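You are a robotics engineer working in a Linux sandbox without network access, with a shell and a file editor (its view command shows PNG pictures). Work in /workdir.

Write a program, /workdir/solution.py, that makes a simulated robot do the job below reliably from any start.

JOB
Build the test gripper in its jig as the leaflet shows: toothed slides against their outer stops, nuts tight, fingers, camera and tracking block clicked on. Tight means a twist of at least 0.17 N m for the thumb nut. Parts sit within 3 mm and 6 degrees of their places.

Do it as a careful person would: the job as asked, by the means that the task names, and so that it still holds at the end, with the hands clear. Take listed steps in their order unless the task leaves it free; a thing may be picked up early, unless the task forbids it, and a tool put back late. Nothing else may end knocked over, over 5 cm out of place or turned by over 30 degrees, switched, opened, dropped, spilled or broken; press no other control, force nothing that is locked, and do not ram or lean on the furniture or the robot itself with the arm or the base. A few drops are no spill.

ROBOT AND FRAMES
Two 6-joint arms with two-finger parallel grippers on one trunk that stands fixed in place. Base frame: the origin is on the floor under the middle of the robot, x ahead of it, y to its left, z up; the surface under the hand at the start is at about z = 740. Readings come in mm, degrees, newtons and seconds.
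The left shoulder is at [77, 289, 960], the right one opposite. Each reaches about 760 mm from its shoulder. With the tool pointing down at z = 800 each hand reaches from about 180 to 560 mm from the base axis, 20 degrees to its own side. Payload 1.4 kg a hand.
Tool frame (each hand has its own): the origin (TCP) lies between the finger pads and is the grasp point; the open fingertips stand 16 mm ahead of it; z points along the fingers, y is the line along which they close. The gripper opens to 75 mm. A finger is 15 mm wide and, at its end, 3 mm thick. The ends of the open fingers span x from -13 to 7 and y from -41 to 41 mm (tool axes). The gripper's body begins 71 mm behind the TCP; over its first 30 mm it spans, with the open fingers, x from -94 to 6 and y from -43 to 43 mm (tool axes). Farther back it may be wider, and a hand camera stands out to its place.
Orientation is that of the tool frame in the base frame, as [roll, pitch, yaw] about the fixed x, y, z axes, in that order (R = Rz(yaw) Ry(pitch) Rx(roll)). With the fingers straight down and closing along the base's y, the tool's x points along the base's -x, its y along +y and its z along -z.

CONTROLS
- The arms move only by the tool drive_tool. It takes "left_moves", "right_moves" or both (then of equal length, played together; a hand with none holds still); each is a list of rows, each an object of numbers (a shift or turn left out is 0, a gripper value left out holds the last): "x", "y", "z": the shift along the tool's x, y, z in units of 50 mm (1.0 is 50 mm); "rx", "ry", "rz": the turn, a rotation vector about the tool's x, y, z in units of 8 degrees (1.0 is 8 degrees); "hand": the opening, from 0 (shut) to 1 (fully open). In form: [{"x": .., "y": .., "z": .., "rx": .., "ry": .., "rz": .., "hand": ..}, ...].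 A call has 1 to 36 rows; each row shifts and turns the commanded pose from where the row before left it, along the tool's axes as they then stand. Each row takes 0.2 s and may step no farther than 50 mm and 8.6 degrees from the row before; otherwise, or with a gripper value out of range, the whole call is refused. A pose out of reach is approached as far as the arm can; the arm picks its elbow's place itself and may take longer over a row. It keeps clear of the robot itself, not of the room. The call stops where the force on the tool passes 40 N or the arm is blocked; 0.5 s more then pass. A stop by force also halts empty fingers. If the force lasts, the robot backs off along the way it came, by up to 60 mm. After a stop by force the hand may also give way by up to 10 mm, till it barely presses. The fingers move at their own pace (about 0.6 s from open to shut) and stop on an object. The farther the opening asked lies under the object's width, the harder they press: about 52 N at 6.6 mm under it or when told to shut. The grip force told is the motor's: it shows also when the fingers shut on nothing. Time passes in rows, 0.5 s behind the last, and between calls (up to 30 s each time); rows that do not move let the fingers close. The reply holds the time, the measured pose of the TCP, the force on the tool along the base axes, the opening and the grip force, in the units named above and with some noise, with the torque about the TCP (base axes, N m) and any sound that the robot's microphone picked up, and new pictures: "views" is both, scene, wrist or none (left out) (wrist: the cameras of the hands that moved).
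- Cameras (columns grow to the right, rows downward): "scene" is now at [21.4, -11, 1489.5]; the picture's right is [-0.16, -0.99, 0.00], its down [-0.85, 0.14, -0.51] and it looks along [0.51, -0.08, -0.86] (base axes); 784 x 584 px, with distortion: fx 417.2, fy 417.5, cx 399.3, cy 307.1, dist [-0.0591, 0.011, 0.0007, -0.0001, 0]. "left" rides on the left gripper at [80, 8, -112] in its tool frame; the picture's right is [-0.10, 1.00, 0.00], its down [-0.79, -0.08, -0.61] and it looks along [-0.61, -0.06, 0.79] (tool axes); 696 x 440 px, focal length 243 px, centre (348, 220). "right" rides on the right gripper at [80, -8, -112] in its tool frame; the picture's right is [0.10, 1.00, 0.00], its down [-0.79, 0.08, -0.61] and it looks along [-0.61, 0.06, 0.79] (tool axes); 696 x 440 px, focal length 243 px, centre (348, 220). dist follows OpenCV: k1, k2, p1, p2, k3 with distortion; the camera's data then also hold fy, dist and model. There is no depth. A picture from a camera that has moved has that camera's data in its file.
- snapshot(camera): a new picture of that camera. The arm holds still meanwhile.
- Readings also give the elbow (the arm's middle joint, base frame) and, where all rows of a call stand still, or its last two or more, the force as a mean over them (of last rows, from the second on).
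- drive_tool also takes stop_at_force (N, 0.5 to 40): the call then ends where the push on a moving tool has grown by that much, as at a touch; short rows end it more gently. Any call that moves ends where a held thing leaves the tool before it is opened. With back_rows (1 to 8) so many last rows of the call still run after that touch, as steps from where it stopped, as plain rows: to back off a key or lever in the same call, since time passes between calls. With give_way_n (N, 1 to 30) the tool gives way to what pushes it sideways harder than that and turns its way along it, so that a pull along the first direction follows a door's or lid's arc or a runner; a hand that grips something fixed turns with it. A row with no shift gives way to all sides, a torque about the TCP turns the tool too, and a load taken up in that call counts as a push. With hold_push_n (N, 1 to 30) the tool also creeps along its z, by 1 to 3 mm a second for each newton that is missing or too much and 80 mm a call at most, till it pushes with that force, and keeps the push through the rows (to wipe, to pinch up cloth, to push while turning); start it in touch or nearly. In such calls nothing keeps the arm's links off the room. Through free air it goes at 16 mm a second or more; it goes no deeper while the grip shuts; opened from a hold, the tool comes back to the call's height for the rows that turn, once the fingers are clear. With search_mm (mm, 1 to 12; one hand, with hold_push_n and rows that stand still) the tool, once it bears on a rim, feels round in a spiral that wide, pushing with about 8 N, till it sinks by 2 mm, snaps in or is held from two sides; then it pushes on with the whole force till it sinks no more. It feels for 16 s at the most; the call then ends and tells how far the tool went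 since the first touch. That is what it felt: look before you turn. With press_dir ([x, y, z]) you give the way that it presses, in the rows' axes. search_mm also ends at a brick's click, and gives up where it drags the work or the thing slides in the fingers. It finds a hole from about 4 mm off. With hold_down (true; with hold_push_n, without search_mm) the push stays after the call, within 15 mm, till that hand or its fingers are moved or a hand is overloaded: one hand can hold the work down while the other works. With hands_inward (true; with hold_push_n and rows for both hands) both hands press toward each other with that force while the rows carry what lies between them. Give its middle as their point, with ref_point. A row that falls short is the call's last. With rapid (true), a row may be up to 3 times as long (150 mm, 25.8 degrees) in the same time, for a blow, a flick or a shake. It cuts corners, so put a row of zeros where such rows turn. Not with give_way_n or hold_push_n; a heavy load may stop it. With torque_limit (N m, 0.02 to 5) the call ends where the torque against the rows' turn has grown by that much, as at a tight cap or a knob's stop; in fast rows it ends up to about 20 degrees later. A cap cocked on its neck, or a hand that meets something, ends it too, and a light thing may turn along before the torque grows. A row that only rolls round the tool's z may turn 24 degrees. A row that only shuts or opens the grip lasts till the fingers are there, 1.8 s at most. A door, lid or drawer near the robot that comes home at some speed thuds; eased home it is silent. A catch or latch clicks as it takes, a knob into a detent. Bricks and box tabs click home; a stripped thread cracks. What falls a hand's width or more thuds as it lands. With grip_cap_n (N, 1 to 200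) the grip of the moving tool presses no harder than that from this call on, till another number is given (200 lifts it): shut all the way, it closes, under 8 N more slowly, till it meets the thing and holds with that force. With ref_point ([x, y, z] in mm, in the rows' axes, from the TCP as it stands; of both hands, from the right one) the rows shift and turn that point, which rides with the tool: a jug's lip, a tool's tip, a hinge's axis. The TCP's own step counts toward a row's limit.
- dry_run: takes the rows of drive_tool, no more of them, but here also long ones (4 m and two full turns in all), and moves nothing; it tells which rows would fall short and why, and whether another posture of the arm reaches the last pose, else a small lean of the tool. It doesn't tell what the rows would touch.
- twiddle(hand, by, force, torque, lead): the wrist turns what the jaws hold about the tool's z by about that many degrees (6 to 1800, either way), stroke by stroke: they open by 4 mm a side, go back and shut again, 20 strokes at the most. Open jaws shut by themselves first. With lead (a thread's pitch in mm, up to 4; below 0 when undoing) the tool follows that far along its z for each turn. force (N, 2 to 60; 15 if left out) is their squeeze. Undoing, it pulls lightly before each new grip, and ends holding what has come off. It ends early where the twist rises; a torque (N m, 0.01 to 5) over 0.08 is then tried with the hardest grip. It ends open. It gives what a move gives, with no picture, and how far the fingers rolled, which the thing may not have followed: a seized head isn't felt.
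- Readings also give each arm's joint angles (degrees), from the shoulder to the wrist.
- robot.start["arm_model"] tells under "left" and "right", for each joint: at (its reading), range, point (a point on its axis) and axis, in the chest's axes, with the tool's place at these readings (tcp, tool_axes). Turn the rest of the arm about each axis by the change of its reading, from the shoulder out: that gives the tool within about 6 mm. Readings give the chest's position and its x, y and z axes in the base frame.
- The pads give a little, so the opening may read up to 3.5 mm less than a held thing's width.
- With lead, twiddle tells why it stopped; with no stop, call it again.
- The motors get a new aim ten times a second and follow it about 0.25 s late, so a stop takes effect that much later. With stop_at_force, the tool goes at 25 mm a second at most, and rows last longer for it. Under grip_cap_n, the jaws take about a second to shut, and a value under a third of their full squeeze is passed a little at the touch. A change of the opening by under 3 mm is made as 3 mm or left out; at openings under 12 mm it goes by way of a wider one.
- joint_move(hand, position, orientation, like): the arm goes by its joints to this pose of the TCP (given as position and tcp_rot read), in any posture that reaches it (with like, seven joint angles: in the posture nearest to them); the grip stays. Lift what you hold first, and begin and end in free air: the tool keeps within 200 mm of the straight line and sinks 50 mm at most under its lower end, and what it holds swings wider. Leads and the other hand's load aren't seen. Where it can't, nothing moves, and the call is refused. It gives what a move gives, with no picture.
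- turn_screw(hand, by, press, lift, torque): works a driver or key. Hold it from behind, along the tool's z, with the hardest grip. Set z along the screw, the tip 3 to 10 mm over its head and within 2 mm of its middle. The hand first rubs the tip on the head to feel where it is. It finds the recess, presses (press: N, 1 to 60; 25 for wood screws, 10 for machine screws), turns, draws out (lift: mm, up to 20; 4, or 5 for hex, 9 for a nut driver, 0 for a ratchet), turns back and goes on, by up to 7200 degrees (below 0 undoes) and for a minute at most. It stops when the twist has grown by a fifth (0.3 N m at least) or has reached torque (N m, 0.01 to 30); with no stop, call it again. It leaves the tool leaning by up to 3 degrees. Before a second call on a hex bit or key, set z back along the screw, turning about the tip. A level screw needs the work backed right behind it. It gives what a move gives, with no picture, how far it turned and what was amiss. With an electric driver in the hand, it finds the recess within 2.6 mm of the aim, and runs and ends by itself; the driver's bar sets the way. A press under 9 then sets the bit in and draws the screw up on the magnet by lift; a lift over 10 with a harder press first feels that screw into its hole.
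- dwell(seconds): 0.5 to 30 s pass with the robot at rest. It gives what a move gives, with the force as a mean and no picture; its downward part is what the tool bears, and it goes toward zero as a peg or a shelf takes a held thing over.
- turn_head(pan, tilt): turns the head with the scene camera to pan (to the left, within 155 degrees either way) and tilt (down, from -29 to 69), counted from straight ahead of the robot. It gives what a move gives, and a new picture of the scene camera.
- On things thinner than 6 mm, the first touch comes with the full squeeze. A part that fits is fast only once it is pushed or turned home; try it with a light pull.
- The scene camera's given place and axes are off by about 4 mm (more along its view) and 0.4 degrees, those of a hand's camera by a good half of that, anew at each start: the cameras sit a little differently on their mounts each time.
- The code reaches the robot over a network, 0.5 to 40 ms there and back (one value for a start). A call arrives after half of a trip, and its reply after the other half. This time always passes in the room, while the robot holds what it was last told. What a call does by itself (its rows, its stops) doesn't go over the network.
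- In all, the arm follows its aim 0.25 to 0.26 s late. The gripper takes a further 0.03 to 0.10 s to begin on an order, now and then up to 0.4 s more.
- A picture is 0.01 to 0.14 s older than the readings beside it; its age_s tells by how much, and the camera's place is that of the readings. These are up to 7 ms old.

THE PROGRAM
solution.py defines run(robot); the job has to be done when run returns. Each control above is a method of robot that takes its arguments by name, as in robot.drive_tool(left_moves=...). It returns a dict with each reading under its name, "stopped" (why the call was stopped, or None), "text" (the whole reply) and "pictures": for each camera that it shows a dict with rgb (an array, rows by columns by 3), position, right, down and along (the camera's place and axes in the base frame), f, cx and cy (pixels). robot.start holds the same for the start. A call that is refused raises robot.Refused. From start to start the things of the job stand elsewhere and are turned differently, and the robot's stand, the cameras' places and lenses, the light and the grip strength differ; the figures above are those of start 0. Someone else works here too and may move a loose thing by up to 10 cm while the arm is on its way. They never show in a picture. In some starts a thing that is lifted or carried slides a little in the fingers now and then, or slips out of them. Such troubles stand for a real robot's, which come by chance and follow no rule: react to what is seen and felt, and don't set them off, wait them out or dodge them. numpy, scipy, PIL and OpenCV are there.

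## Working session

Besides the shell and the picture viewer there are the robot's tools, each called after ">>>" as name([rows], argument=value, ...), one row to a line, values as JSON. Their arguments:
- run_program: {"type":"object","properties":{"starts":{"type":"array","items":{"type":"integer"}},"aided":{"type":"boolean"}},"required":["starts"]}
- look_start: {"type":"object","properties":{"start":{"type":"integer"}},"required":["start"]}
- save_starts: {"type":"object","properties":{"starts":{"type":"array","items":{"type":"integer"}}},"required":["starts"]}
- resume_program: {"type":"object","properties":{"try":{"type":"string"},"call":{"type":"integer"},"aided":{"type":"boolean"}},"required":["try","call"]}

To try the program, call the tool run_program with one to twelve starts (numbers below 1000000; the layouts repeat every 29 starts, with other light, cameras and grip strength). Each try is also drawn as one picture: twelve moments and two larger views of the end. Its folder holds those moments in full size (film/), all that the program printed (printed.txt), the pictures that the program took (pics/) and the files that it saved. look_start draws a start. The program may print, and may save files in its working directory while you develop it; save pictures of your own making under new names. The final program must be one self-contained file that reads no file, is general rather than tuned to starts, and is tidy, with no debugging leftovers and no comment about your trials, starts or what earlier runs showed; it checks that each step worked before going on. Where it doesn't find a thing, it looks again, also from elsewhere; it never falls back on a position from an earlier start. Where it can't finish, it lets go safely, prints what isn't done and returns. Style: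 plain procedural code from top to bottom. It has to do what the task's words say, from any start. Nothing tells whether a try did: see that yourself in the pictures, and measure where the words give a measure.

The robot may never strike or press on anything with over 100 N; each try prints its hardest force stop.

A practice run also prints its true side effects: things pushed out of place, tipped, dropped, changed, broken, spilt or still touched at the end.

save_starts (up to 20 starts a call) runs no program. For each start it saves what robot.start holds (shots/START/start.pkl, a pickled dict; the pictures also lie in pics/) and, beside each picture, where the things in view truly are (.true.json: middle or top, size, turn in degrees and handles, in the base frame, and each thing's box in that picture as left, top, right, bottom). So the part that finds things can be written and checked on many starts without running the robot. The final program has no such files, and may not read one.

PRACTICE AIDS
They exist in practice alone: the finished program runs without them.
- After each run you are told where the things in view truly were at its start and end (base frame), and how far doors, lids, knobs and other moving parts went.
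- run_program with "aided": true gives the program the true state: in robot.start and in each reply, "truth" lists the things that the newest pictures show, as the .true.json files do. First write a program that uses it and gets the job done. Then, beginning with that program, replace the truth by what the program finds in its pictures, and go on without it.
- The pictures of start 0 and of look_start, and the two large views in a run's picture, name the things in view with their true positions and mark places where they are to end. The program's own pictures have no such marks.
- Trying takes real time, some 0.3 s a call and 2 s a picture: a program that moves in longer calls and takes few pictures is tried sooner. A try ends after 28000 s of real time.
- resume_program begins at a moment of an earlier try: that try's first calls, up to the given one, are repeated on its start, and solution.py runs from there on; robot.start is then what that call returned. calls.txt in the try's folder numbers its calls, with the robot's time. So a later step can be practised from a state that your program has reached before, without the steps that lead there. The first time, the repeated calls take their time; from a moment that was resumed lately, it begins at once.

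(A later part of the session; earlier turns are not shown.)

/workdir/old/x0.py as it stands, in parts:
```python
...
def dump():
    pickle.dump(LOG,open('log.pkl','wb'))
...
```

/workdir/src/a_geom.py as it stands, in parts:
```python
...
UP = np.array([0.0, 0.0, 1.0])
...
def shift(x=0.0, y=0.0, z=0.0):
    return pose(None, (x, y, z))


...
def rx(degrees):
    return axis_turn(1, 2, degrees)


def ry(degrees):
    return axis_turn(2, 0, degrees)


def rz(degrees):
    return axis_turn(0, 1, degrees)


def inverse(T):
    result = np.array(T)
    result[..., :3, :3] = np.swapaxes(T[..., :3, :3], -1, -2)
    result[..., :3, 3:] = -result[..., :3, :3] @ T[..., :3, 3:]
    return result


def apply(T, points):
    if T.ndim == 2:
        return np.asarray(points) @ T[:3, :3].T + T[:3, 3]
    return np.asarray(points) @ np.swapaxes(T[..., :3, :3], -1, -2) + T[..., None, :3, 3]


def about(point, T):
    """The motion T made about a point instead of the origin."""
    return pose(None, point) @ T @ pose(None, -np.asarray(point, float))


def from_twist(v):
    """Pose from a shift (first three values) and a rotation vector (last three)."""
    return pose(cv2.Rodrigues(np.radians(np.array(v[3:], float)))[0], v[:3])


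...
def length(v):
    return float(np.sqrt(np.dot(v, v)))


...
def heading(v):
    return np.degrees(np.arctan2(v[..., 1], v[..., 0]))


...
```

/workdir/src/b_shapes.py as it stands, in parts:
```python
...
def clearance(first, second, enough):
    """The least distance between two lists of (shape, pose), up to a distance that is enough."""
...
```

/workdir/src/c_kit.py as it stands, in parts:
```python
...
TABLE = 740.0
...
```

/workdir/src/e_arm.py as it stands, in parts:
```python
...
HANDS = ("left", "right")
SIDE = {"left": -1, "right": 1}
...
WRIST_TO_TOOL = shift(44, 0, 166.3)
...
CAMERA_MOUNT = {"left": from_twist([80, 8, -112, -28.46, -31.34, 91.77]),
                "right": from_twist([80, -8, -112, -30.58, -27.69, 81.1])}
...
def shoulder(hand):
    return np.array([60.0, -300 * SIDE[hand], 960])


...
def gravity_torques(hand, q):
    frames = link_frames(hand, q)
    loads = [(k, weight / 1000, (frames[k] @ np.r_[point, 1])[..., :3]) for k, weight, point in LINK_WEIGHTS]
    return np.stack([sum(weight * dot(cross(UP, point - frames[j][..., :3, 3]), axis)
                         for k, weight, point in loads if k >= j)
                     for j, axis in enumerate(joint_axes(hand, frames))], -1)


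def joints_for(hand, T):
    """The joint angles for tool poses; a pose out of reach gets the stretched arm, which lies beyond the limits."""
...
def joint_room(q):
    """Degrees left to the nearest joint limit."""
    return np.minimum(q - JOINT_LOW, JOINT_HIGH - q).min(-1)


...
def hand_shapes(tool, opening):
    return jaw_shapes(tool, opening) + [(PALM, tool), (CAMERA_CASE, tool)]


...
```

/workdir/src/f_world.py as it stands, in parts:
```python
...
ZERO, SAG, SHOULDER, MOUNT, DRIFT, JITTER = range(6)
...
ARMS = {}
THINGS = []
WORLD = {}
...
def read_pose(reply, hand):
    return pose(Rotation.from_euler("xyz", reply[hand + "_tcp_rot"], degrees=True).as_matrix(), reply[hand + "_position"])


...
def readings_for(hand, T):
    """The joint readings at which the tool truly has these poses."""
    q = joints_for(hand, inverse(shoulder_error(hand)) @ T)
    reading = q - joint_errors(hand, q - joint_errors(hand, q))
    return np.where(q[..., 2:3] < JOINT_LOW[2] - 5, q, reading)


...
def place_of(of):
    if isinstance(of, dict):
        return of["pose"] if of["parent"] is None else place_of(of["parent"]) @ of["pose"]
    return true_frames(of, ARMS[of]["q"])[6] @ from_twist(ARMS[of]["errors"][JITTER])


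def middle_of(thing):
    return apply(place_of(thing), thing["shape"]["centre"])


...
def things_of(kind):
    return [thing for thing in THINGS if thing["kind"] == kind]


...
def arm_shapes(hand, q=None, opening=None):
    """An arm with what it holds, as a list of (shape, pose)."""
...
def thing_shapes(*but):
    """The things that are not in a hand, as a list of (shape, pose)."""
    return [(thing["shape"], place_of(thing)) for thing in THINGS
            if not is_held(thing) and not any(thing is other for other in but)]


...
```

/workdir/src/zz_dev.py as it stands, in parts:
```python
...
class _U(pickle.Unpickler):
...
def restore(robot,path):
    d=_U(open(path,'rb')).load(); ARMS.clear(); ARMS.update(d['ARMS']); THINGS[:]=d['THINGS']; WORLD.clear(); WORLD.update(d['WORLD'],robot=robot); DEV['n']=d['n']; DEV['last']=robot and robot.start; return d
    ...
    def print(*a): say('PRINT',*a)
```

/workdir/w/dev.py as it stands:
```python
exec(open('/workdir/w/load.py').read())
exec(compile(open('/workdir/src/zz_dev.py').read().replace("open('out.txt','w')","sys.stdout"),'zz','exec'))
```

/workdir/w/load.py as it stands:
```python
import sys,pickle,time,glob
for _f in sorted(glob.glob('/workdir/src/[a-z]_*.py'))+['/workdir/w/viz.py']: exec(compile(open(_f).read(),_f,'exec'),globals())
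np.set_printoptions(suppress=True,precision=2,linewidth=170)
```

```bash
cd /workdir; cat > w/t9.py <<'EOF'
exec(open('/workdir/w/dev.py').read())
for s in (0,3,6,9):
    restore(None,f'runs/050_start25/ck_s{s}.pkl')
    print(s,[(t['kind'],middle_of(t).round().tolist()) for t in THINGS if t['kind'] in ('block','housing','camera','finger','tip')],[(T[:3,3].round(),b['reach']) for b,T in WORLD['clutter']])
for h in HANDS: print(ARMS[h]['errors'][:3])
EOF
python3 w/t9.py; grep -a 'recognise\|bloc' runs/050_start25/out.txt | cut -c1-170 | head -50
```

```text
0 [('housing', [593.0, -58.0, 779.0]), ('finger', [573.0, -442.0, 748.0]), ('camera', [589.0, -293.0, 752.0]), ('tip', [602.0, -365.0, 749.0]), ('tip', [477.0, -207.0, 749.0]), ('finger', [733.0, -191.0, 748.0])] [(array([442.,  93., 740.]), 90.91161248940797), (array([482., 387., 740.]), 90.68985464640988), (array([908., 191., 740.]), 145.3092641013382), (array([730., -70., 740.]), 27.20771759534647)]
3 [('housing', [593.0, -57.0, 779.0]), ('finger', [572.0, -441.0, 748.0]), ('camera', [589.0, -293.0, 752.0]), ('tip', [602.0, -365.0, 749.0]), ('tip', [477.0, -206.0, 749.0]), ('finger', [734.0, -191.0, 748.0])] [(array([478., 386., 740.]), 90.66095480688946), (array([907., 192., 740.]), 145.51047358938322), (array([ 945., -701.,  740.]), 70.90053120293591), (array([728., -69., 740.]), 27.10014893628938), (array([ 357., -698.,  740.]), 23.55803250444398)]
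6 [('housing', [593.0, -57.0, 779.0]), ('finger', [571.0, -441.0, 748.0]), ('camera', [589.0, -293.0, 752.0]), ('tip', [602.0, -365.0, 749.0]), ('tip', [477.0, -206.0, 749.0]), ('finger', [734.0, -191.0, 748.0]), ('block', [719.0, -68.0, 752.0])] [(array([479., 387., 740.]), 90.8300984805408), (array([908., 193., 740.]), 143.6579931866906), (array([ 943., -700.,  740.]), 70.86511979016076), (array([ 359., -699.,  740.]), 24.088898777455427)]
9 [('housing', [593.0, -58.0, 779.0]), ('finger', [571.0, -440.0, 748.0]), ('camera', [588.0, -293.0, 752.0]), ('tip', [602.0, -365.0, 749.0]), ('tip', [477.0, -206.0, 749.0]), ('finger', [733.0, -191.0, 748.0]), ('block', [719.0, -69.0, 752.0])] [(array([479., 387., 740.]), 90.60305783217645), (array([907., 193., 740.]), 145.63581673621968), (array([ 943., -699.,  740.]), 70.77081063502162), (array([ 827., -701.,  740.]), 23.63988771378326), (array([ 357., -698.,  740.]), 22.581821596543296)]
[[-2.29  2.57 -1.77  6.9  -1.89 -0.4 ]
 [ 0.   -0.03  0.15  0.52  1.25  0.09]
 [11.1   0.92 -1.12 -0.78 -1.15  0.16]]
[[  1.12  -0.3    0.02  -3.48  -1.72   1.36]
 [  0.     0.05   0.     0.37   0.52   0.01]
 [-11.35  -4.78   1.44   0.26  -0.44  -0.04]]
[35 t87 r41]   recognise [457. 247. 750.] 506 [3] -> ('pinion', array([-0.,  0.,  1.])) 2.7
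[39 t96 r46]   recognise [689. 261. 750.] 2845 [1] -> ('cover', array([ 0., -0.,  1.])) 1.1
[39 t96 r48]   recognise [537. 236. 750.] 1110 [1] -> ('servo', array([ 0., -0.,  1.])) 1.7
[41 t100 r54]   recognise [465. 383. 750.] 8496 [1 3] -> None 2.0
[43 t104 r61]   recognise [ 484. -156.  750.] 498 [3] -> ('nut', array([-0.,  0.,  1.])) 3.9
[45 t111 r68]   recognise [867. 184. 750.] 4860 [1] -> None 4.1
[47 t116 r76]   recognise [473. 376. 750.] 8551 [1 3] -> None 4.8
[50 t122 r85]   recognise [ 566. -438.  750.] 1282 [1 2] -> ('finger', array([-0.,  1., -0.])) 5.2
[50 t122 r87]   recognise [ 492. -441.  750.] 1097 [3] -> ('slide', array([-0., -0.,  1.])) 1.7
[50 t122 r89]   recognise [ 552. -235.  750.] 1022 [3] -> ('slide', array([-0., -0.,  1.])) 1.9
[52 t127 r101]   recognise [ 590. -288.  750.] 797 [1] -> ('camera', array([0., 1., 0.])) 8.0
[52 t127 r103]   recognise [ 601. -365.  750.] 472 [4] -> ('tip', array([-0., -0.,  1.])) 1.9
[54 t132 r112]   recognise [ 410. -101.  750.] 532 [3] -> ('nut', array([ 0., -0.,  1.])) 6.0
[54 t132 r114]   recognise [ 477. -206.  750.] 442 [4] -> ('tip', array([-0.,  0.,  1.])) 2.1
[56 t137 r125]   recognise [ 702. -207.  750.] 694 [1 2] -> None 6.0
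[56 t137 r128]   recognise [696. -90. 750.] 328 [1] -> None 2.3
[58 t143 r134]   recognise [ 551. -238.  750.] 1031 [3] -> ('slide', array([-0., -0.,  1.])) 1.5
[58 t143 r141]   recognise [ 484. -153.  750.] 539 [3] -> ('nut', array([0., 0., 1.])) 6.0
[58 t143 r144]   recognise [ 476. -206.  750.] 417 [4] -> ('tip', array([-0.,  0.,  1.])) 2.0
[60 t150 r148]   recognise [ 728. -192.  750.] 1097 [1 2] -> ('finger', array([-0.,  1., -0.])) 1.0
[60 t150 r150]   recognise [726. -64. 750.] 494 [1] -> None 1.8
[62 t159 r157]   recognise [722. -59. 750.] 468 [1] -> None 1.9
[68 t172 r167]   recognise [ 374. -700.  750.] 774 [1] -> None 2.2
[70 t174 r171]   recognise [ 350. -680.  750.] 236 [1] -> None 3.0
[150 t302 r243]   recognise [434.  89. 750.] 7410 [2] -> ('deck', array([ 0., -0.,  1.])) 0.5
[154 t313 r248]   recognise [468. 390. 750.] 8223 [1 3] -> None 1.3
[157 t322 r252]   recognise [ 370. -687.  750.] 571 [1] -> None 0.9
[159 t329 r256]   recognise [728. -70. 750.] 503 [1] -> None 0.9
[222 t438 r319]   recognise [727. -62. 750.] 507 [1] -> None 0.6
[224 t440 r321]   recognise [727. -62. 750.] 512 [1] -> None 0.5
[226 t442 r324]   recognise [727. -63. 750.] 509 [1] -> None 0.6
[228 t447 r327]   recognise [ 399. -704.  750.] 1112 [1] -> None 1.1
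[230 t453 r331]   recognise [724. -67. 750.] 556 [1] -> ('block', array([ 0., -0.,  1.])) 1.9
[232 t456 r333]   look right hous77 jig43 deck73 slid64 serv48 bloc?24 tip89 nut78 [5.03, 4.95] 
[236 t468 r338]   recognise [ 799. -708.  750.] 911 [1] -> None 1.0
[238 t470 r340]   recognise [ 795. -708.  750.] 907 [1] -> None 1.2
[249 t496 r354]   recognise [ 503. -278.  750.] 1051 [3] -> ('slide', array([0., 0., 1.])) 1.0
[334 t626 r411]   look right hous67 jig69 rack61 deck78 slid79 slid69 came65 bloc65 pini63 
[336 t630 r415]   look right hous66 jig70 rack69 deck77 slid80 slid69 came65 bloc74 pini61 
[395 t718 r465]   look right hous60 jig58 rack52 deck70 cove69 slid69 slid53 fing75 bloc65 nut78 
[398 t721 r466]   look right nut76 fing93 bloc71 slid49 cove70 deck75 hous59 slid55 jig49 [5.92, 5.97] 
[419 t757 r489]   look right hous52 jig49 deck73 cove71 slid50 slid54 fing87 bloc69 nut68 
[440 t794 r512]   look right hous52 jig47 deck72 cove69 slid51 slid52 fing78 bloc71 nut74 
[461 t831 r536]   look right hous48 jig52 deck70 cove68 slid50 slid59 fing89 bloc72 nut84 
[482 t867 r556]   look right nut91 fing90 bloc66 slid48 cove69 deck70 hous49 jig57 slid62 [6.03, 6.03] 
[503 t904 r576]   look right hous49 jig57 deck72 cove71 slid47 slid54 fing93 bloc75 nut84 
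[524 t940 r603]   look right hous50 jig58 deck72 cove71 slid51 slid57 fing92 bloc73 nut84 
[545 t977 r629]   look right hous46 jig61 deck72 cove70 slid50 slid59 fing89 bloc70 nut86 
[566 t1013 r656]   look right hous46 jig57 deck71 cove73 slid51 slid58 fing91 bloc76 nut88 
[587 t1050 r682]   look right hous?43 jig59 deck70 cove77 slid?50 slid62 fing89 bloc65 nut89 [6.08, 6.03] 
```

```bash
cd /workdir; cat > w/t9.py <<'EOF'
exec(open('/workdir/w/dev.py').read())
import os
for d in sorted(glob.glob('runs/050_start*'),key=lambda d:int(d.split('start')[1])):
    if not os.path.exists(d+'/ck_s0.pkl'): continue
    restore(None,d+'/ck_s0.pkl')
    print(d[-2:],place_of(WORLD['housing'])[:2,3].round(),round(heading(place_of(WORLD['housing'])[:3,0]),1),'head',WORLD['head'].round(1),*[ARMS[h]['errors'][SHOULDER].round(1) for h in HANDS])
EOF
python3 w/t9.py; head -40 runs/050_start25/out.txt | cut -c1-150
```

```text
t8 [534. -68.] -90.0 head [  0.1   2.6 -13.   -0.5   0.2  -0.4] [ 2.9 -1.  -1.6  0.2 -0.7 -0. ] [ 3.3  1.3 -0.3  0.  -1.   0. ]
t9 [496. -70.] -89.8 head [-0.3  0.7 -4.  -0.3 -0.2  0.1] [ 1.8 -0.5  1.5 -0.1 -0.5  0. ] [ 0.9 -1.1  1.   0.1 -0.6  0. ]
10 [496.  85.] -89.4 head [ 1.3 -0.8 -1.1  0.1  0.2 -0.3] [ 0.2  2.7 -0.   0.  -0.8  0. ] [-1.4 -1.8  2.  -0.1 -0.7  0. ]
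11 [481. -19.] -89.9 head [ 0.8  2.1 -8.4 -0.5  0.2 -0.3] [ 2.1  3.  -1.7 -0.1 -0.7  0. ] [ 2.7 -1.5  0.2  0.4 -0.4  0. ]
20 [502. -25.] -90.5 head [-1.  -2.2  2.2  0.5 -0.2 -0. ] [ 0.2 -0.7  1.2 -0.2 -0.6 -0. ] [-3.4 -1.3  2.  -0.  -0.1 -0. ]
21 [493. -15.] -89.0 head [-1.7  1.7 -2.6 -0.4 -0.7 -0.5] [ 8.  -1.1 -1.5 -0.2 -1.3  0.1] [-5.6 -3.4  1.4  0.  -0.1  0.1]
22 [494. -21.] -89.9 head [ 1.4 -0.5 -0.5  0.   0.2 -0.1] [ 0.2  0.3  0.1 -0.1 -1.2  0. ] [ 0.1  0.6  2.4 -0.1 -0.5  0. ]
23 [492. -67.] -89.4 head [-1.   0.9 -7.4 -0.2 -0.3 -0.5] [ 5.6 -2.7 -0.3  0.1 -1.2  0. ] [-3.1 -0.3  2.5  0.1 -0.5  0. ]
24 [491.  31.] -89.6 head [ 0.8  0.4 -1.1 -0.2  0.  -0.1] [ 1.9 -0.8  0.4 -0.  -0.4  0. ] [ 0.   0.1  1.1 -0.  -0.6 -0. ]
25 [593. -58.] -88.2 head [-2.2  1.3 -7.5 -0.2 -0.8 -0.8] [10.7 -0.9 -0.8 -0.5 -0.9  0.2] [-10.   -6.1   1.1   0.1  -0.2  -0. ]
26 [486.  78.] -89.8 head [ 0.3  1.3 -9.6 -0.3  0.1 -0.1] [ 2.7 -1.1 -1.4  0.1 -1.1 -0. ] [ 0.7  0.4  0.   0.3 -0.6  0.1]
[7 t13 r7]   look left hous67 jig?42 [1.09, 1.09] 
[9 t20 r9]   look left hous66 jig79 
[11 t24 r11]   look left hous67 jig56 
[13 t29 r13]   look left hous70 jig70 
[15 t34 r15]   look left hous64 jig62 rack61 
[17 t36 r16]   look left hous67 jig55 rack68 
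[21 t48 r21]   look right hous75 jig?40 [1.15, 1.15] 
[23 t55 r24]   look right hous73 jig74 rack76 
[25 t61 r26]   look right hous66 jig74 
[27 t69 r29]   look right hous79 jig46 
[29 t74 r31]   look right hous74 jig71 rack61 
[31 t78 r33]   look right hous71 jig67 
[33 t83 r35]   look scene  
[35 t87 r38]   look left hous71 jig79 
[35 t87 r41]   recognise [457. 247. 750.] 506 [3] -> ('pinion', array([-0.,  0.,  1.])) 2.7
[37 t93 r43]   look left  
[39 t96 r44]   look left hous65 jig71 
[39 t96 r46]   recognise [689. 261. 750.] 2845 [1] -> ('cover', array([ 0., -0.,  1.])) 1.1
[39 t96 r48]   recognise [537. 236. 750.] 1110 [1] -> ('servo', array([ 0., -0.,  1.])) 1.7
[41 t100 r52]   look left serv77 pini68 
[41 t100 r54]   recognise [465. 383. 750.] 8496 [1 3] -> None 2.0
[43 t104 r56]   look left hous76 jig67 
[43 t104 r61]   recognise [ 484. -156.  750.] 498 [3] -> ('nut', array([-0.,  0.,  1.])) 3.9
[45 t111 r63]   look left cove75 
[45 t111 r68]   recognise [867. 184. 750.] 4860 [1] -> None 4.1
[47 t116 r71]   look left  
[47 t116 r76]   recognise [473. 376. 750.] 8551 [1 3] -> None 4.8
[50 t122 r79]   look right jig78 rack74 
[50 t122 r85]   recognise [ 566. -438.  750.] 1282 [1 2] -> ('finger', array([-0.,  1., -0.])) 5.2
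[50 t122 r87]   recognise [ 492. -441.  750.] 1097 [3] -> ('slide', array([-0., -0.,  1.])) 1.7
[50 t122 r89]   recognise [ 552. -235.  750.] 1022 [3] -> ('slide', array([-0., -0.,  1.])) 1.9
[52 t127 r92]   look right rack57 slid72 fing81 
[52 t127 r101]   recognise [ 590. -288.  750.] 797 [1] -> ('camera', array([0., 1., 0.])) 8.0
[52 t127 r103]   recognise [ 601. -365.  750.] 472 [4] -> ('tip', array([-0., -0.,  1.])) 1.9
[54 t132 r106]   look right hous73 jig83 rack52 slid71 nut80 
[54 t132 r112]   recognise [ 410. -101.  750.] 532 [3] -> ('nut', array([ 0., -0.,  1.])) 6.0
[54 t132 r114]   recognise [ 477. -206.  750.] 442 [4] -> ('tip', array([-0.,  0.,  1.])) 2.1
[56 t137 r119]   look right hous?31 jig?10 rack!14 slid!30 came?20 tip!13 nut!14 [1.32, 1.32] GONE ['nut', 'slide', 'tip']
[56 t137 r125]   recognise [ 702. -207.  750.] 694 [1 2] -> None 6.0
[56 t137 r128]   recognise [696. -90. 750.] 328 [1] -> None 2.3
```

```bash
cd /workdir; cat > w/t9.py <<'EOF'
exec(open('/workdir/w/dev.py').read())
for st in (21,22,25,27,8):
    d=pickle.load(open(f'/workdir/shots/{st}/start.pkl','rb'))
    print(st,d['chest position'],d['chest axes'],[ (joints_for(h,read_pose(d,h))-np.delete(d[h+'_joint angles'],2)).round(1) for h in HANDS])
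EOF
python3 w/t9.py; sed -n '/CHECKPOINT s0 /,/CHECKPOINT s1 /p' runs/050_start26/out.txt | cut -c1-210
```

```text
21 [-0.1, -0.0, 959.8] [[1.0, 0.0, 0.0], [0.0, 1.0, 0.0], [0.0, 0.0, 1.0]] [array([-0. ,  0.1, -0. ,  0. ,  0. ,  0.1]), array([ 0., -0.,  0., -0., -0.,  0.])]
22 [0.1, 0.2, 960.0] [[1.0, -0.0004, 0.0], [0.0004, 1.0, 0.0], [0.0, 0.0, 1.0]] [array([ 0. ,  0. , -0. ,  0. , -0. , -0.1]), array([-0. , -0. ,  0. , -0. ,  0.1, -0.1])]
25 [-0.1, 0.0, 960.1] [[1.0, -0.0004, 0.0], [0.0004, 1.0, 0.0], [0.0, 0.0, 1.0]] [array([ 0. ,  0.1, -0.1,  0.1,  0.1,  0. ]), array([-0.1, -0.1,  0.1,  0. ,  0. ,  0. ])]
27 [-0.1, -0.0, 959.9] [[1.0, -0.0004, 0.0], [0.0004, 1.0, 0.0], [0.0, 0.0, 1.0]] [array([ 0.1,  0. ,  0. ,  0. , -0.1,  0.1]), array([-0.1,  0. ,  0. ,  0. , -0.1, -0.1])]
8 [-0.3, 0.1, 960.0] [[1.0, 0.0, 0.0], [0.0, 1.0, 0.0], [0.0, 0.0, 1.0]] [array([-0. , -0. ,  0. , -0. ,  0. , -0.1]), array([ 0. , -0. ,  0.1, -0. , -0. , -0.1])]
[60 t138 r157] CHECKPOINT s0 call 60
[62 t143 r159]   look scene  
[62 t143 r159]   seated? True [ -31.95 -106.62  -10.2    -0.08    0.08 -147.67]
[62 t143 r159] servo plan left seat cost 56.0 w 22 34 40 grip [10.  0. 26.] tcp [ 9.57  0.   37.09] lean 10 q [ 21.  48.  81.  44.  80. 111.]
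[65 t148 r162]   look left hous64 jig54 cove72 slid71 serv65 nut63 nut55 
[67 t152 r164]   look left hous67 jig58 cove74 slid78 serv71 nut72 
[67 t152 r164]   at grasp: miss [ 0.29  0.48 -4.23  0.08  0.02 -0.43] lag [ 0.14 -0.84 -0.06  0.5  -0.37  0.3 ]
[69 t157 r166]   look left hous67 jig58 cove74 slid75 serv70 nut72 
[69 t157 r166]   at grasp: miss [-0.04  0.95 -4.42 -0.04  0.15 -0.05] lag [ 0.11 -0.97 -0.51  1.03 -0.28  0.29]
[71 t160 r168]   look left hous66 jig55 cove74 slid75 serv71 nut71 
[71 t160 r168]   at grasp: miss [ 0.01  1.2  -3.79 -0.07 -0.17  0.05] lag [ 0.02 -1.2  -0.68  1.22 -0.28  0.17]
[73 t164 r169]   look left hous66 jig56 cove76 slid69 serv70 tip82 nut74 
[73 t164 r169]   at grasp: miss [-0.91 -1.73  4.32  0.02  0.04  0.22] lag [ 0.17 -0.99 -0.38  0.8  -0.34  0.22]
[73 t164 r169] PRINT Trouble: the jaws did not get round the servo.
[76 t170 r172]   look scene  
[76 t170 r172]   seated? True [ -32.   -106.51  -10.27   -0.01    0.07 -147.78]
[76 t170 r174] servo plan left regrasp cost 50.0 w 40 58 58 grip [10.  0. 26.] tcp [10.   1.5 30. ] lean 0 q [ 18.  27. 123.  26.  89.  78.]
[79 t176 r176]   look left hous63 jig61 rack72 cove77 slid80 serv75 bloc60 nut74 nut86 
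[81 t179 r178]   look left hous60 jig59 rack74 deck64 slid77 serv75 bloc60 nut59 
[81 t179 r178]   at grasp: miss [ 0.87 -0.34 -1.04  0.17  0.01  0.12] lag [-0.11 -0.38 -0.13  0.19  0.05 -0.02]
[83 t183 r179]   look left hous62 jig61 rack75 deck71 slid77 serv75 bloc61 nut57 
[83 t183 r179]   at grasp: miss [-0.66  0.85  0.21 -0.22 -0.07 -0.02] lag [-0.13 -0.36 -0.17  0.31  0.16 -0.05]
[84 t184 r179]   width 39.2 40 54.6 [ 0.26  0.28  1.63 -0.19  0.2   0.09]
[86 t186 r181]   look left hous64 jig61 rack73 cove89 slid78 serv64 bloc60 nut68 nut73 
[86 t186 r181]   in hand True [-0.11  0.35  1.83 -0.04 -0.03  0.35] [0.27 0.36 0.53 0.39 0.38 0.52]
[89 t189 r184]   look left hous58 jig65 deck75 serv61 bloc59 nut60 
[93 t195 r187]   look left hous61 jig62 deck63 cove65 serv?72 bloc8 nut22 nut51 [5.06, 4.04] 
[93 t195 r187]   set down None [ 0.7  -0.14  0.2   0.26 -0.05 -0.15]
[93 t195 r187] servo plan left seat cost 28.5 w 40 58 58 grip [10.  0. 26.] tcp [10.   -4.15 33.  ] lean 20 q [30. 46. 82. 30. 99. 28.]
[96 t203 r191]   look left hous61 jig48 serv?37 bloc71 [2.47, 2.16] 
[96 t203 r191] PRINT Trouble: the servo is not where it was.
[98 t209 r194]   look scene serv?39 
[98 t209 r194]   seated? None [ -82.33 -131.82  -10.3    -0.     -0.37 -120.33]
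[98 t209 r194] servo plan left seat cost 50.9 w 40 58 58 grip [10.  0. 26.] tcp [10.   -4.15 33.  ] lean 20 q [30. 46. 82. 30. 99. 28.]
[101 t216 r197]   look left hous60 jig48 serv?39 bloc70 [2.48, 2.17] 
[101 t216 r197] PRINT Trouble: the servo is not where it was.
[103 t221 r200]   look scene serv?37 
[103 t221 r200]   seated? None [ -82.28 -131.82  -10.3     0.01   -0.37 -120.32]
[103 t221 r201] servo plan left regrasp cost 50.0 w 40 58 58 grip [10.  0. 26.] tcp [10.   1.5 30. ] lean 0 q [ 29.  32. 114.  30.  89. -31.]
[106 t227 r204]   look left hous59 jig54 deck55 cove29 serv?73 bloc13 nut15 [4.14, 2.98] 
[106 t227 r204] PRINT Trouble: the servo is not where it was.
[109 t232 r206]   look scene serv?37 
[109 t232 r206]   seated? None [ -82.27 -131.82  -10.28   -0.01   -0.37 -120.32]
[109 t232 r208] servo plan left regrasp cost 50.3 w 40 58 58 grip [10.  0. 26.] tcp [10.   -0.78 30.2 ] lean 10 q [ 26.  42. 100.  44.  90.  -4.]
[112 t240 r211]   look left hous55 jig51 serv?63 bloc23 nut17 [2.69, 2.09] 
[112 t240 r211] PRINT Trouble: the servo is not where it was.
[114 t246 r214]   look scene serv?37 
[114 t246 r214]   seated? None [ -82.25 -131.84  -10.29    0.     -0.38 -120.32]
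[114 t246 r216] servo plan left regrasp cost 52.7 w 22 40 40 grip [10.  0. 26.] tcp [12.78 -0.   29.25] lean 20 q [ 22.  27. 123.  30.  69. -99.]
[117 t252 r217]   look left hous59 jig75 cove75 slid65 serv66 nut66 nut65 
[119 t254 r219]   look left serv67 nut73 nut77 cove75 slid57 hous?35 jig67 [4.48, 4.51] 
[119 t254 r219]   at grasp: miss [ 1.79  1.76  1.14 -0.16 -0.66 -0.17] lag [-0.2  -0.36 -0.01  0.09 -0.46 -0.3 ]
[121 t258 r220]   look left hous?40 jig72 cove76 slid58 serv69 nut77 nut67 [4.68, 4.6] 
[121 t258 r220]   at grasp: miss [ 0.48 -0.42 -1.41 -0.11  0.03 -0.09] lag [-0.15 -0.62  0.04  0.35 -0.4  -0.22]
[122 t260 r221]   width 21.3 22 55.2 [ 0.05  0.24  0.09 -0.16 -0.    0.09]
[124 t261 r222]    SLID servo [ 0.79  0.31 -1.65 -0.14 -0.46 -0.16] 0.44 0.57
[124 t261 r222]   look left hous63 jig67 cove75 slid67 serv57 nut68 nut69 
[124 t261 r223]   in hand True [-0.18  0.26 -2.67 -0.12 -0.43 -0.17] [0.7  0.42 0.71 0.5  0.72 0.64]
[127 t267 r226]   look left hous56 jig55 slid68 serv62 bloc67 
[131 t272 r228]   look left hous59 jig49 serv74 bloc73 nut64 
[131 t272 r228]   set down True [-0.88 -1.32 -1.65  0.04 -0.27  0.14]
[131 t272 r228] servo plan left seat cost 28.8 w 22 40 40 grip [10.  0. 26.] tcp [ 5.85  0.   33.  ] lean 20 q [ 27.  50.  75.  42.  71. -62.]
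[134 t280 r231]   look left hous59 jig68 cove83 serv51 
[136 t283 r233]   look left hous57 jig67 deck71 cove83 serv49 bloc58 nut70 
[136 t283 r233]   at grasp: miss [-0.61  0.85 -0.34 -0.22 -0.2  -0.26] lag [-0.1  -0.51 -0.05  0.09 -0.48  0.02]
[137 t284 r233]   width 21.3 22 54.5 [ 0.47  0.91  0.78 -0.36  0.    0.09]
[139 t286 r234]    SLID servo [1.51 0.22 3.07 0.11 0.54 0.75] 0.32 0.62
[139 t286 r234]   look left hous59 jig66 cove79 serv62 bloc58 nut81 
[139 t286 r234]   in hand True [1.11 0.14 3.44 0.07 0.73 0.7 ] [0.65 0.3  0.61 0.41 0.52 0.6 ]
[142 t294 r239]   look left hous62 jig?35 rack59 slid61 serv59 tip82 tip77 nut72 [5.16, 5.08] 
[144 t296 r241]   look left hous62 jig?35 rack63 slid62 serv55 tip81 tip77 nut73 [5.15, 5.09] 
[144 t296 r241]   hover [0. 0.] [-0.1   0.66 26.99  0.1   0.09  0.04] [-0.19 -0.25  0.12  0.05 -0.23 -0.1 ]
[146 t298 r242]   look left tip74 tip79 nut77 slid60 serv52 hous61 jig?37 rack59 [4.98, 5.01] 
[146 t298 r242]   dip [-0.06  0.25 19.52  0.04  0.07  0.1 ]
[148 t299 r244]   look left tip74 tip81 nut73 slid60 hous60 serv51 jig?36 rack60 [4.94, 4.95] 
[148 t299 r244]   pushed 0 [ 0.18  0.21 11.31  0.08  0.05  0.22] [-1.3 -0.4  2.2]
[151 t302 r246]   look left serv?42 tip76 tip82 nut65 slid59 hous64 jig?35 rack70 [4.31, 4.95] 
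[151 t302 r246] PRINT Trouble: the servo is not seen in its seat.
[154 t310 r250]   look scene  
[156 t314 r252]   look left hous59 jig46 rack58 cove79 tip75 
[156 t314 r252]   search seat (0.5930654882327918, (0.9085714285714286, 0.5833333333333334), array([ 0.78,  1.5 ,  0.24,  1.01, -0.96, -0.86]))
[156 t314 r252]   seated? None [ 0.85  1.61  0.18  1.08 -1.03 -0.97]
[156 t314 r252]   seated? None [ 0.85  1.61  0.18  1.08 -1.03 -0.97]
[156 t314 r252] PRINT The servo is in place.
[156 t314 r252] CHECKPOINT s1 call 156
```

```bash
cd /workdir; cat w/v.py | head -40; python3 w/v.py 50_26 servo 70 67 71 73 93 96 106
```

```text
"""v.py RUN kind half n1 n2 ... : zoomed views (raw on top, overlay below); RUN may be 20 or 20_0"""
exec(open('/workdir/w/load.py').read())
def run_dir(run):
    a=str(run).split('_'); return sorted(glob.glob(f'/workdir/runs/{int(a[0]):03d}_start'+(a[1] if len(a)>1 else '*')))[0]
def load_view(run,n):
    d=pickle.load(open(f'{run_dir(run)}/v{int(n):04d}.pkl','rb'))
    rgb=cv2.imdecode(d['png'],1)
    v=dict(rgb=rgb,smooth=cv2.GaussianBlur(rgb.astype(np.float32),(0,0),0.6),f=d['f'],centre=d['centre'],told=d['told'],fields={},camera=d['camera'])
    back=inverse(d['C']); S=[(KINDS[k]['shape'],T) for k,T in d['things']]; names=[k for k,T in d['things']]
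    for h,(T,o) in d['hands'].items():
        for b,U in hand_shapes(T,o)[:3]: S.append((b,back@U)); names.append('hand')
    return v,S,names,d
if __name__=='__main__':
    run,kind,half=sys.argv[1],sys.argv[2],float(sys.argv[3]); top=[];bot=[]; ns=[a for a in sys.argv[4:] if a!='raw']
    px=min(520,1500//len(ns))
    for n in ns:
        v,S,names,d=load_view(run,n)
        items=[(b,T,[p for j,p in enumerate(S) if j!=i]) for i,(b,T) in enumerate(S) if names[i] not in('table','leaflet')]
        if kind=='tcp': c=(inverse(d['C'])@d['hands'][d['camera']][0]@shift(z=12))[:3,3]
        else: c=min([apply(T,b['centre']) for (b,T),k in zip(S,names) if k==kind],key=length)
        top.append(draw(v,items,c,half,px,dots=False)); bot.append(draw(v,items,c,half,px))
    grid(top+([] if 'raw' in sys.argv else bot),len(ns),'a',ns+ns)
```

View /workdir/w/a.png

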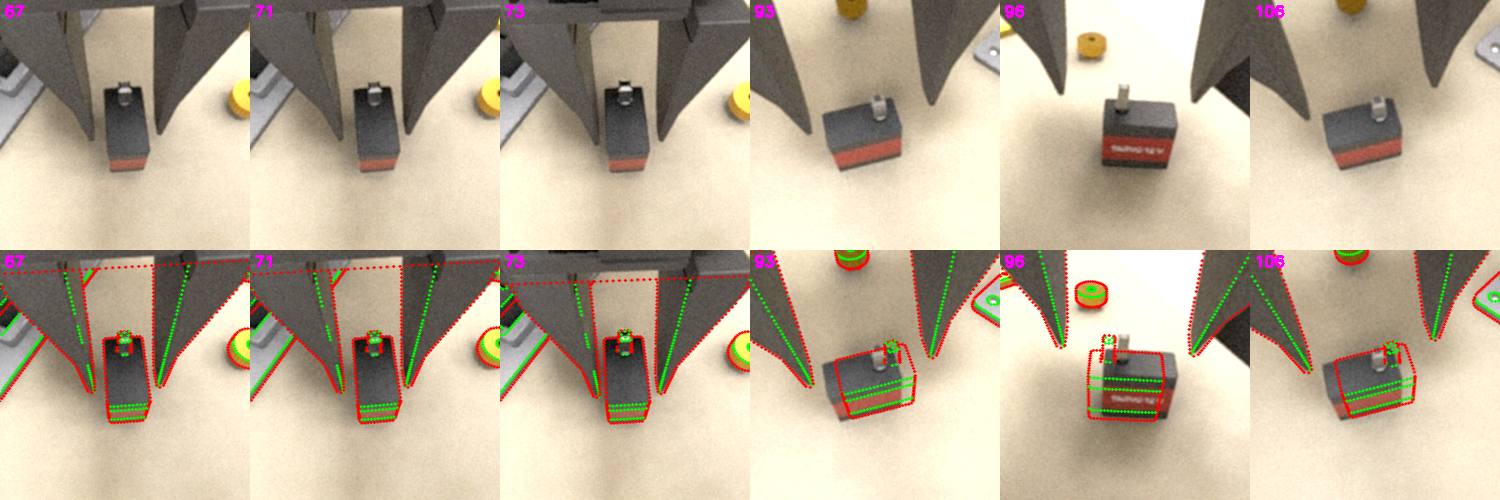

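```bash
cd /workdir; cat > w/t9.py <<'EOF'
exec(open('/workdir/w/dev.py').read())
restore(None,'runs/050_start25/ck_s9.pkl')
thing=things_of('block')[0]; c=middle_of(thing); around=thing_shapes()+WORLD['clutter']
R=np.array([rz(a)@ry(180-l)@rz(r) for a in range(-40,91,6) for l in range(30,91,4) for r in range(-120,121,6)])
par=np.array([(a,l,r) for a in range(-40,91,6) for l in range(30,91,4) for r in range(-120,121,6)])
out=[]
for up in (0,4,8):
  for depth in (4,10):
    T=shift(*c+up*UP)@R@shift(1.5,0,-depth)
    for hand in HANDS:
        q=readings_for(hand,T); q2=readings_for(hand,shift(z=30)@T)
        ok=np.flatnonzero((joint_room(q)>5)&(joint_room(q2)>5))
        tilt=np.degrees(np.arcsin(np.abs(T[ok,2,1])))
        n=0
        for i,t in sorted(zip(ok,tilt),key=lambda p:p[1]):
            if min(apply(U,b['hull'])[:,2].min() for b,U in hand_shapes(T[i],44))<TABLE+1.5: continue
            cl=clearance(arm_shapes(hand,q[i],44)[-7:],around,1.5)
            if cl>=1.5:
                print(hand,up,depth,par[i],'tilt',round(t),'axis heading',round(heading(T[i,:3,1])),q[i].round()); n+=1
                if n>=3: break
print(heading(place_of(thing)[:3,0]))
EOF
python3 w/t9.py
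```

```text
-123.57351044776634
```

```bash
cd /workdir; cat > w/t9.py <<'EOF'
exec(open('/workdir/w/dev.py').read())
d=pickle.load(open(f'/workdir/shots/25/start.pkl','rb'))
print([j['range'] for j in d['arm_model']['right']['joints']] if 'joints' in d['arm_model']['right'] else d['arm_model']['right'])
restore(None,'runs/050_start25/ck_s9.pkl')
thing=things_of('block')[0]; c=middle_of(thing); around=thing_shapes()+WORLD['clutter']
par=np.array([(a,l,r) for a in range(-40,91,6) for l in range(30,91,4) for r in range(-120,121,6)])
R=np.array([rz(a)@ry(180-l)@rz(r) for a,l,r in par])
names=[t['kind'] for t in THINGS]+['clutter']*9
from collections import Counter
for up in (0,8):
  for depth in (10,):
    T=shift(*c+up*UP)@R@shift(1.5,0,-depth)
    for hand in HANDS:
        q=readings_for(hand,T); q2=readings_for(hand,shift(z=30)@T)
        ok=np.flatnonzero((joint_room(q)>5)&(joint_room(q2)>5))
        tilt=np.degrees(np.arcsin(np.abs(T[ok,2,1]))); why=Counter(); n=0
        for i,t in sorted(zip(ok,tilt),key=lambda p:p[1]):
            low=[apply(U,b['hull'])[:,2].min() for b,U in hand_shapes(T[i],44)]
            if min(low)<TABLE+1.5: why['table',int(np.argmin(low))]+=1; continue
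            S=arm_shapes(hand,q[i],44)
            hit=next(((k,names[j]) for k,s in enumerate(S) for j,a in enumerate(around) if clearance([s],[a],1.5)<1.5),None)
            why[hit]+=1
        print(hand,up,len(ok),why)
EOF
python3 w/t9.py
```

```text
{'at': [-33.01, 4.89, 0.0, 101.23, 73.22, 90.97, -32.78], 'range': [[-148.0, 173.0], [-88.0, 118.0], [0.0, 0.0], [2.0, 175.0], [-88.0, 88.0], [2.0, 178.0], [-118.0, 118.0]], 'point': [[60.0, -300.0, -40.9], [76.8, -310.9, 0.0], [76.8, -310.9, 0.0], [95.7, -323.1, 263.0], [307.0, -460.5, 252.6], [340.8, -482.5, 179.1], [307.7, -461.7, 143.4]], 'axis': [[0.0, 0.0, 1.0], [0.5448, 0.8385, 0.0], [0.0, 0.0, 0.0], [0.5448, 0.8385, 0.0], [0.5448, 0.8385, 0.0], [-0.8385, 0.5448, -0.0114], [0.0003, -0.0205, -0.9998]], 'slides': [False, False, False, False, False, False, False], 'tcp': [263.7, -464.1, 12.4], 'tool_axes': [[-1.0, 0.0042, -0.0004], [0.0042, 0.9998, -0.0205], [0.0003, -0.0205, -0.9998]]}
left 0 1031 Counter({('table', 3): 610, ('table', 1): 277, ('table', 0): 144})
right 0 4092 Counter({('table', 3): 2044, ('table', 0): 1046, ('table', 1): 1002})
left 8 1167 Counter({('table', 3): 683, ('table', 1): 319, ('table', 0): 165})
right 8 4192 Counter({('table', 3): 2088, ('table', 0): 1079, ('table', 1): 1017, (2, 'nut'): 3, (1, 'deck'): 3, (0, 'block'): 1, (1, 'cover'): 1})
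```

```bash
cd /workdir; ls runs/050_start25 | grep -v '^v0\|^ck'; sed -n '8,11p' runs/050_start25/calls.txt | cut -c1-300; cat runs/050_start25/pics/$(ls runs/050_start25/pics | grep left.json | sed -n 3p); du -sh runs; df -h /workdir | tail -1
```

```text
calls.txt
film
film.png
out.txt
pics
printed.txt
solution.py
8 20.1 s drive_tool
9 20.1 s snapshot
10 24.1 s drive_tool
11 24.1 s snapshot
{"position": [503.5, -24.3, 1016.1], "right": [0.5728, -0.725, 0.3825], "down": [-0.8192, -0.4905, 0.297], "along": [-0.0277, -0.4835, -0.8749], "f": 243.3, "cx": 348.0, "cy": 220.0, "age_s": 0.035}5.0G	runs
/dev/vda        252G  7.1G   75G   9% /
```

```bash
cd /workdir; cat > w/cal.py <<'EOF'
exec(open('/workdir/w/load.py').read())
import re,os
from scipy.optimize import least_squares
TRUE={8:(545,-70),9:(495,-70),10:(495,80),11:(495,-20),20:(495,-20),21:(495,-20),22:(495,-20),23:(495,-70),24:(495,30),25:(595,-70),26:(495,80)}
def data(st):
    d=f'/workdir/runs/050_start{st}'; H=shift(*TRUE[st],740)@rz(-90); out={h:[] for h in HANDS}
    for l in open(d+'/out.txt',errors='ignore'):
        m=re.match(r'\[(\d+) .*look (left|right) .*hous(\d+)',l)
        if not m or int(m[3])<52: continue
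        v=pickle.load(open(f'{d}/v{int(m[1]):04d}.pkl','rb')); h=m[2]
        Th=next(T for k,T in v['things'] if k=='housing'); C=H@inverse(Th)
        q=joints_for(h,v['told']@inverse(CAMERA_MOUNT[h]))
        if all(np.abs(q-o[0]).max()>4 for o in out[h]): out[h].append((q,C,length(Th[:3,3])))
    return out
if __name__=='__main__':
    D={st:data(st) for st in TRUE}; pickle.dump(D,open('/workdir/w/cal.pkl','wb'))
    print({st:[len(D[st][h]) for h in HANDS] for st in D})
EOF
python3 w/cal.py; cat > w/cal2.py <<'EOF'
exec(open('/workdir/w/load.py').read())
from scipy.optimize import least_squares
D=pickle.load(open('/workdir/w/cal.pkl','rb'))
def fk(hand,q,L):
    s=SIDE[hand]; q=q.T
    steps=[shift(*shoulder(hand))@rz(s*q[0]),shift(20)@ry(q[1]),shift(z=264+L[0])@ry(q[2]),shift(-60+L[1],0,245+L[2])@ry(q[3]),shift(z=74+L[3])@rx(s*(q[4]-90)),rz(s*q[5]),WRIST_TO_TOOL]
    return list(itertools.accumulate(steps,np.matmul))[6]
P=dict(zero=[1.5]*3+[3]*3,sag=[0.01,0.15,0.25,1.2,1.2,1.2],sh=[2.5,2.5,2,.5,.8,.3],mount=[2,2,2,.3,.3,.3],gain=[2.]*6,quad=[1.]*6,L=[3.]*4)
def fit(hand,rows,use):
    q=np.array([r[0] for r in rows]); C=np.array([r[1] for r in rows]); tau=gravity_torques(hand,q); u=np.radians(q-[20,50,80,20,90,0])
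    sig=np.concatenate([P[k] for k in use])
    def un(x):
        p={k:np.zeros(len(v)) for k,v in P.items()}; i=0
        for k in use: p[k]=(x*sig)[i:i+len(P[k])]; i+=len(P[k])
        return p
    def res(x):
        p=un(x); T=about(shoulder(hand),from_twist(p['sh']))@fk(hand,q+p['zero']+p['sag']*tau+p['gain']*u+p['quad']*u*u,p['L'])@CAMERA_MOUNT[hand]@from_twist(p['mount'])
        E=inverse(T@shift(z=130))@C@shift(z=130)
        return np.c_[E[:,:3,3],np.degrees(Rotation.from_matrix(E[:,:3,:3]).as_rotvec())]
    r=least_squares(lambda x:np.r_[(res(x)/[.8,.8,.8,.3,.3,.3]).ravel(),x],np.zeros(len(sig)),loss='soft_l1',f_scale=2)
    return un(r.x),res(r.x),r.cost
if __name__=='__main__':
  for st in (25,21,22,8):
    for hand in HANDS:
        for use in (['zero','sag','sh','mount'],['zero','sag','sh','mount','L'],['zero','sag','sh','mount','gain']):
            p,e,c=fit(hand,D[st][hand],use)
            print(st,hand[0],len(e),use[-1],round(c),e.std(0).round(2),'sh',p['sh'].round(1),p[use[-1]].round(1))
EOF
python3 w/cal2.py
```

```text
{8: [24, 46], 9: [13, 63], 10: [43, 27], 11: [29, 42], 20: [34, 45], 21: [23, 47], 22: [31, 53], 23: [24, 51], 24: [39, 44], 25: [19, 50], 26: [64, 21]}
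25 l 19 mount 95 [1.31 0.78 1.34 0.28 0.42 0.38] sh [22.2  2.6 -1.5 -0.7 -1.   0. ] [ 0.9 -2.8  3.2  0.1  0.1 -0. ]
25 l 19 L 92 [1.32 0.7  1.35 0.27 0.42 0.37] sh [22.8  2.3 -0.1 -0.7 -1.   0. ] [-2.6 -1.6  1.2  0.6]
25 l 19 gain 92 [1.31 0.73 1.31 0.28 0.39 0.4 ] sh [21.4  2.8 -1.  -0.8 -1.1  0. ] [-0.1 -0.9 -0.2 -0.2 -0.5 -0.1]
25 r 50 mount 124 [1.3  0.66 0.62 0.17 0.35 0.27] sh [-11.4  -4.3   2.9   0.2  -0.4  -0. ] [-2.4 -1.5 -1.4 -0.5  0.   0.2]
25 r 50 L 116 [1.25 0.61 0.65 0.17 0.36 0.27] sh [-9.2 -3.6  4.1  0.1 -0.1 -0. ] [-1.8  1.3 -1.3 -0.4]
25 r 50 gain 112 [1.25 0.6  0.62 0.17 0.34 0.25] sh [-11.7  -4.6   5.1   0.1  -0.1  -0. ] [-0.3  0.1 -0.1  0.4 -0.   0. ]
21 l 23 mount 82 [1.57 0.84 0.74 0.25 0.5  0.12] sh [16.   1.9 -2.5 -0.4 -1.6  0. ] [-0.2  2.9  3.9 -0.1 -0.1 -0. ]
21 l 23 L 77 [1.41 0.83 0.73 0.24 0.47 0.13] sh [16.8  1.2 -0.  -0.4 -1.5  0. ] [-2.  -0.5 -0.   2.8]
21 l 23 gain 79 [1.48 0.82 0.7  0.26 0.47 0.16] sh [15.1  2.3 -2.  -0.4 -1.5  0. ] [-0.2 -0.6 -0.   0.3 -0.3 -0.1]
21 r 47 mount 69 [0.84 0.49 0.62 0.11 0.25 0.12] sh [-7.7 -3.4  1.   0.1 -0.4 -0. ] [ 1.3  1.4  1.7  0.   0.1 -0. ]
21 r 47 L 69 [0.84 0.5  0.61 0.1  0.25 0.12] sh [-7.6 -3.4  1.3  0.1 -0.4 -0. ] [-0.2  0.6  0.3  0.5]
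21 r 47 gain 68 [0.83 0.47 0.6  0.11 0.24 0.12] sh [-7.7 -3.4  1.6  0.  -0.4 -0. ] [-0.   0.2  0.1  0.3  0.6 -0. ]
22 l 31 mount 46 [0.75 0.77 0.68 0.14 0.12 0.15] sh [-0.5  0.8  0.5 -0.  -1.   0. ] [ 0.7 -1.1  2.3 -0.1  0.2  0.1]
22 l 31 L 46 [0.74 0.77 0.67 0.14 0.13 0.15] sh [-0.2  0.7  0.3 -0.  -1.   0. ] [ 0.2  0.2 -0.6  0.3]
22 l 31 gain 45 [0.75 0.77 0.64 0.14 0.12 0.14] sh [ 0.3  0.5  0.7 -0.  -1.1  0. ] [ 0.1 -0.  -0.1  0.2  0.3 -0. ]
22 r 53 mount 63 [0.7  0.59 0.62 0.1  0.16 0.1 ] sh [ 1.6  4.3  1.7 -0.1 -0.7  0. ] [ 3.1  2.6  2.9  0.   0.1 -0.1]
22 r 53 L 62 [0.69 0.59 0.62 0.09 0.16 0.1 ] sh [ 1.8  4.4  1.9 -0.1 -0.7  0. ] [ 0.1  0.7 -0.1  1.1]
22 r 53 gain 62 [0.69 0.58 0.58 0.09 0.16 0.09] sh [ 1.6  4.3  1.1 -0.1 -0.7  0. ] [ 0.  -0.5 -0.1 -0.1  0.3  0. ]
8 l 24 mount 63 [0.95 0.85 0.79 0.21 0.21 0.18] sh [14.5 -2.9 -1.4  0.  -1.  -0. ] [ 0.7 -0.1  1.1  0.1  0.2  0.1]
8 l 24 L 60 [0.83 0.8  0.82 0.21 0.21 0.17] sh [15.9 -4.  -0.3  0.1 -0.9 -0. ] [-2.  -0.6 -0.8  0.7]
8 l 24 gain 57 [0.79 0.77 0.82 0.2  0.23 0.17] sh [13.6 -2.3 -0.3  0.  -1.  -0. ] [-0.3 -0.9 -0.1  0.4 -0.6 -0.1]
8 r 46 mount 100 [0.85 0.78 0.71 0.14 0.27 0.2 ] sh [17.3 -2.2 -2.   0.  -0.8 -0. ] [ 0.6 -0.3  2.4 -0.1  0.1  0. ]
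8 r 46 L 98 [0.83 0.79 0.67 0.15 0.27 0.19] sh [17.9 -1.9 -2.  -0.  -0.7 -0. ] [-0.4 -0.4 -1.3 -0.3]
8 r 46 gain 96 [0.8  0.81 0.7  0.15 0.27 0.19] sh [16.1 -2.6 -1.  -0.  -0.7 -0. ] [-0.3 -0.2  0.   0.1  0.  -0. ]
```

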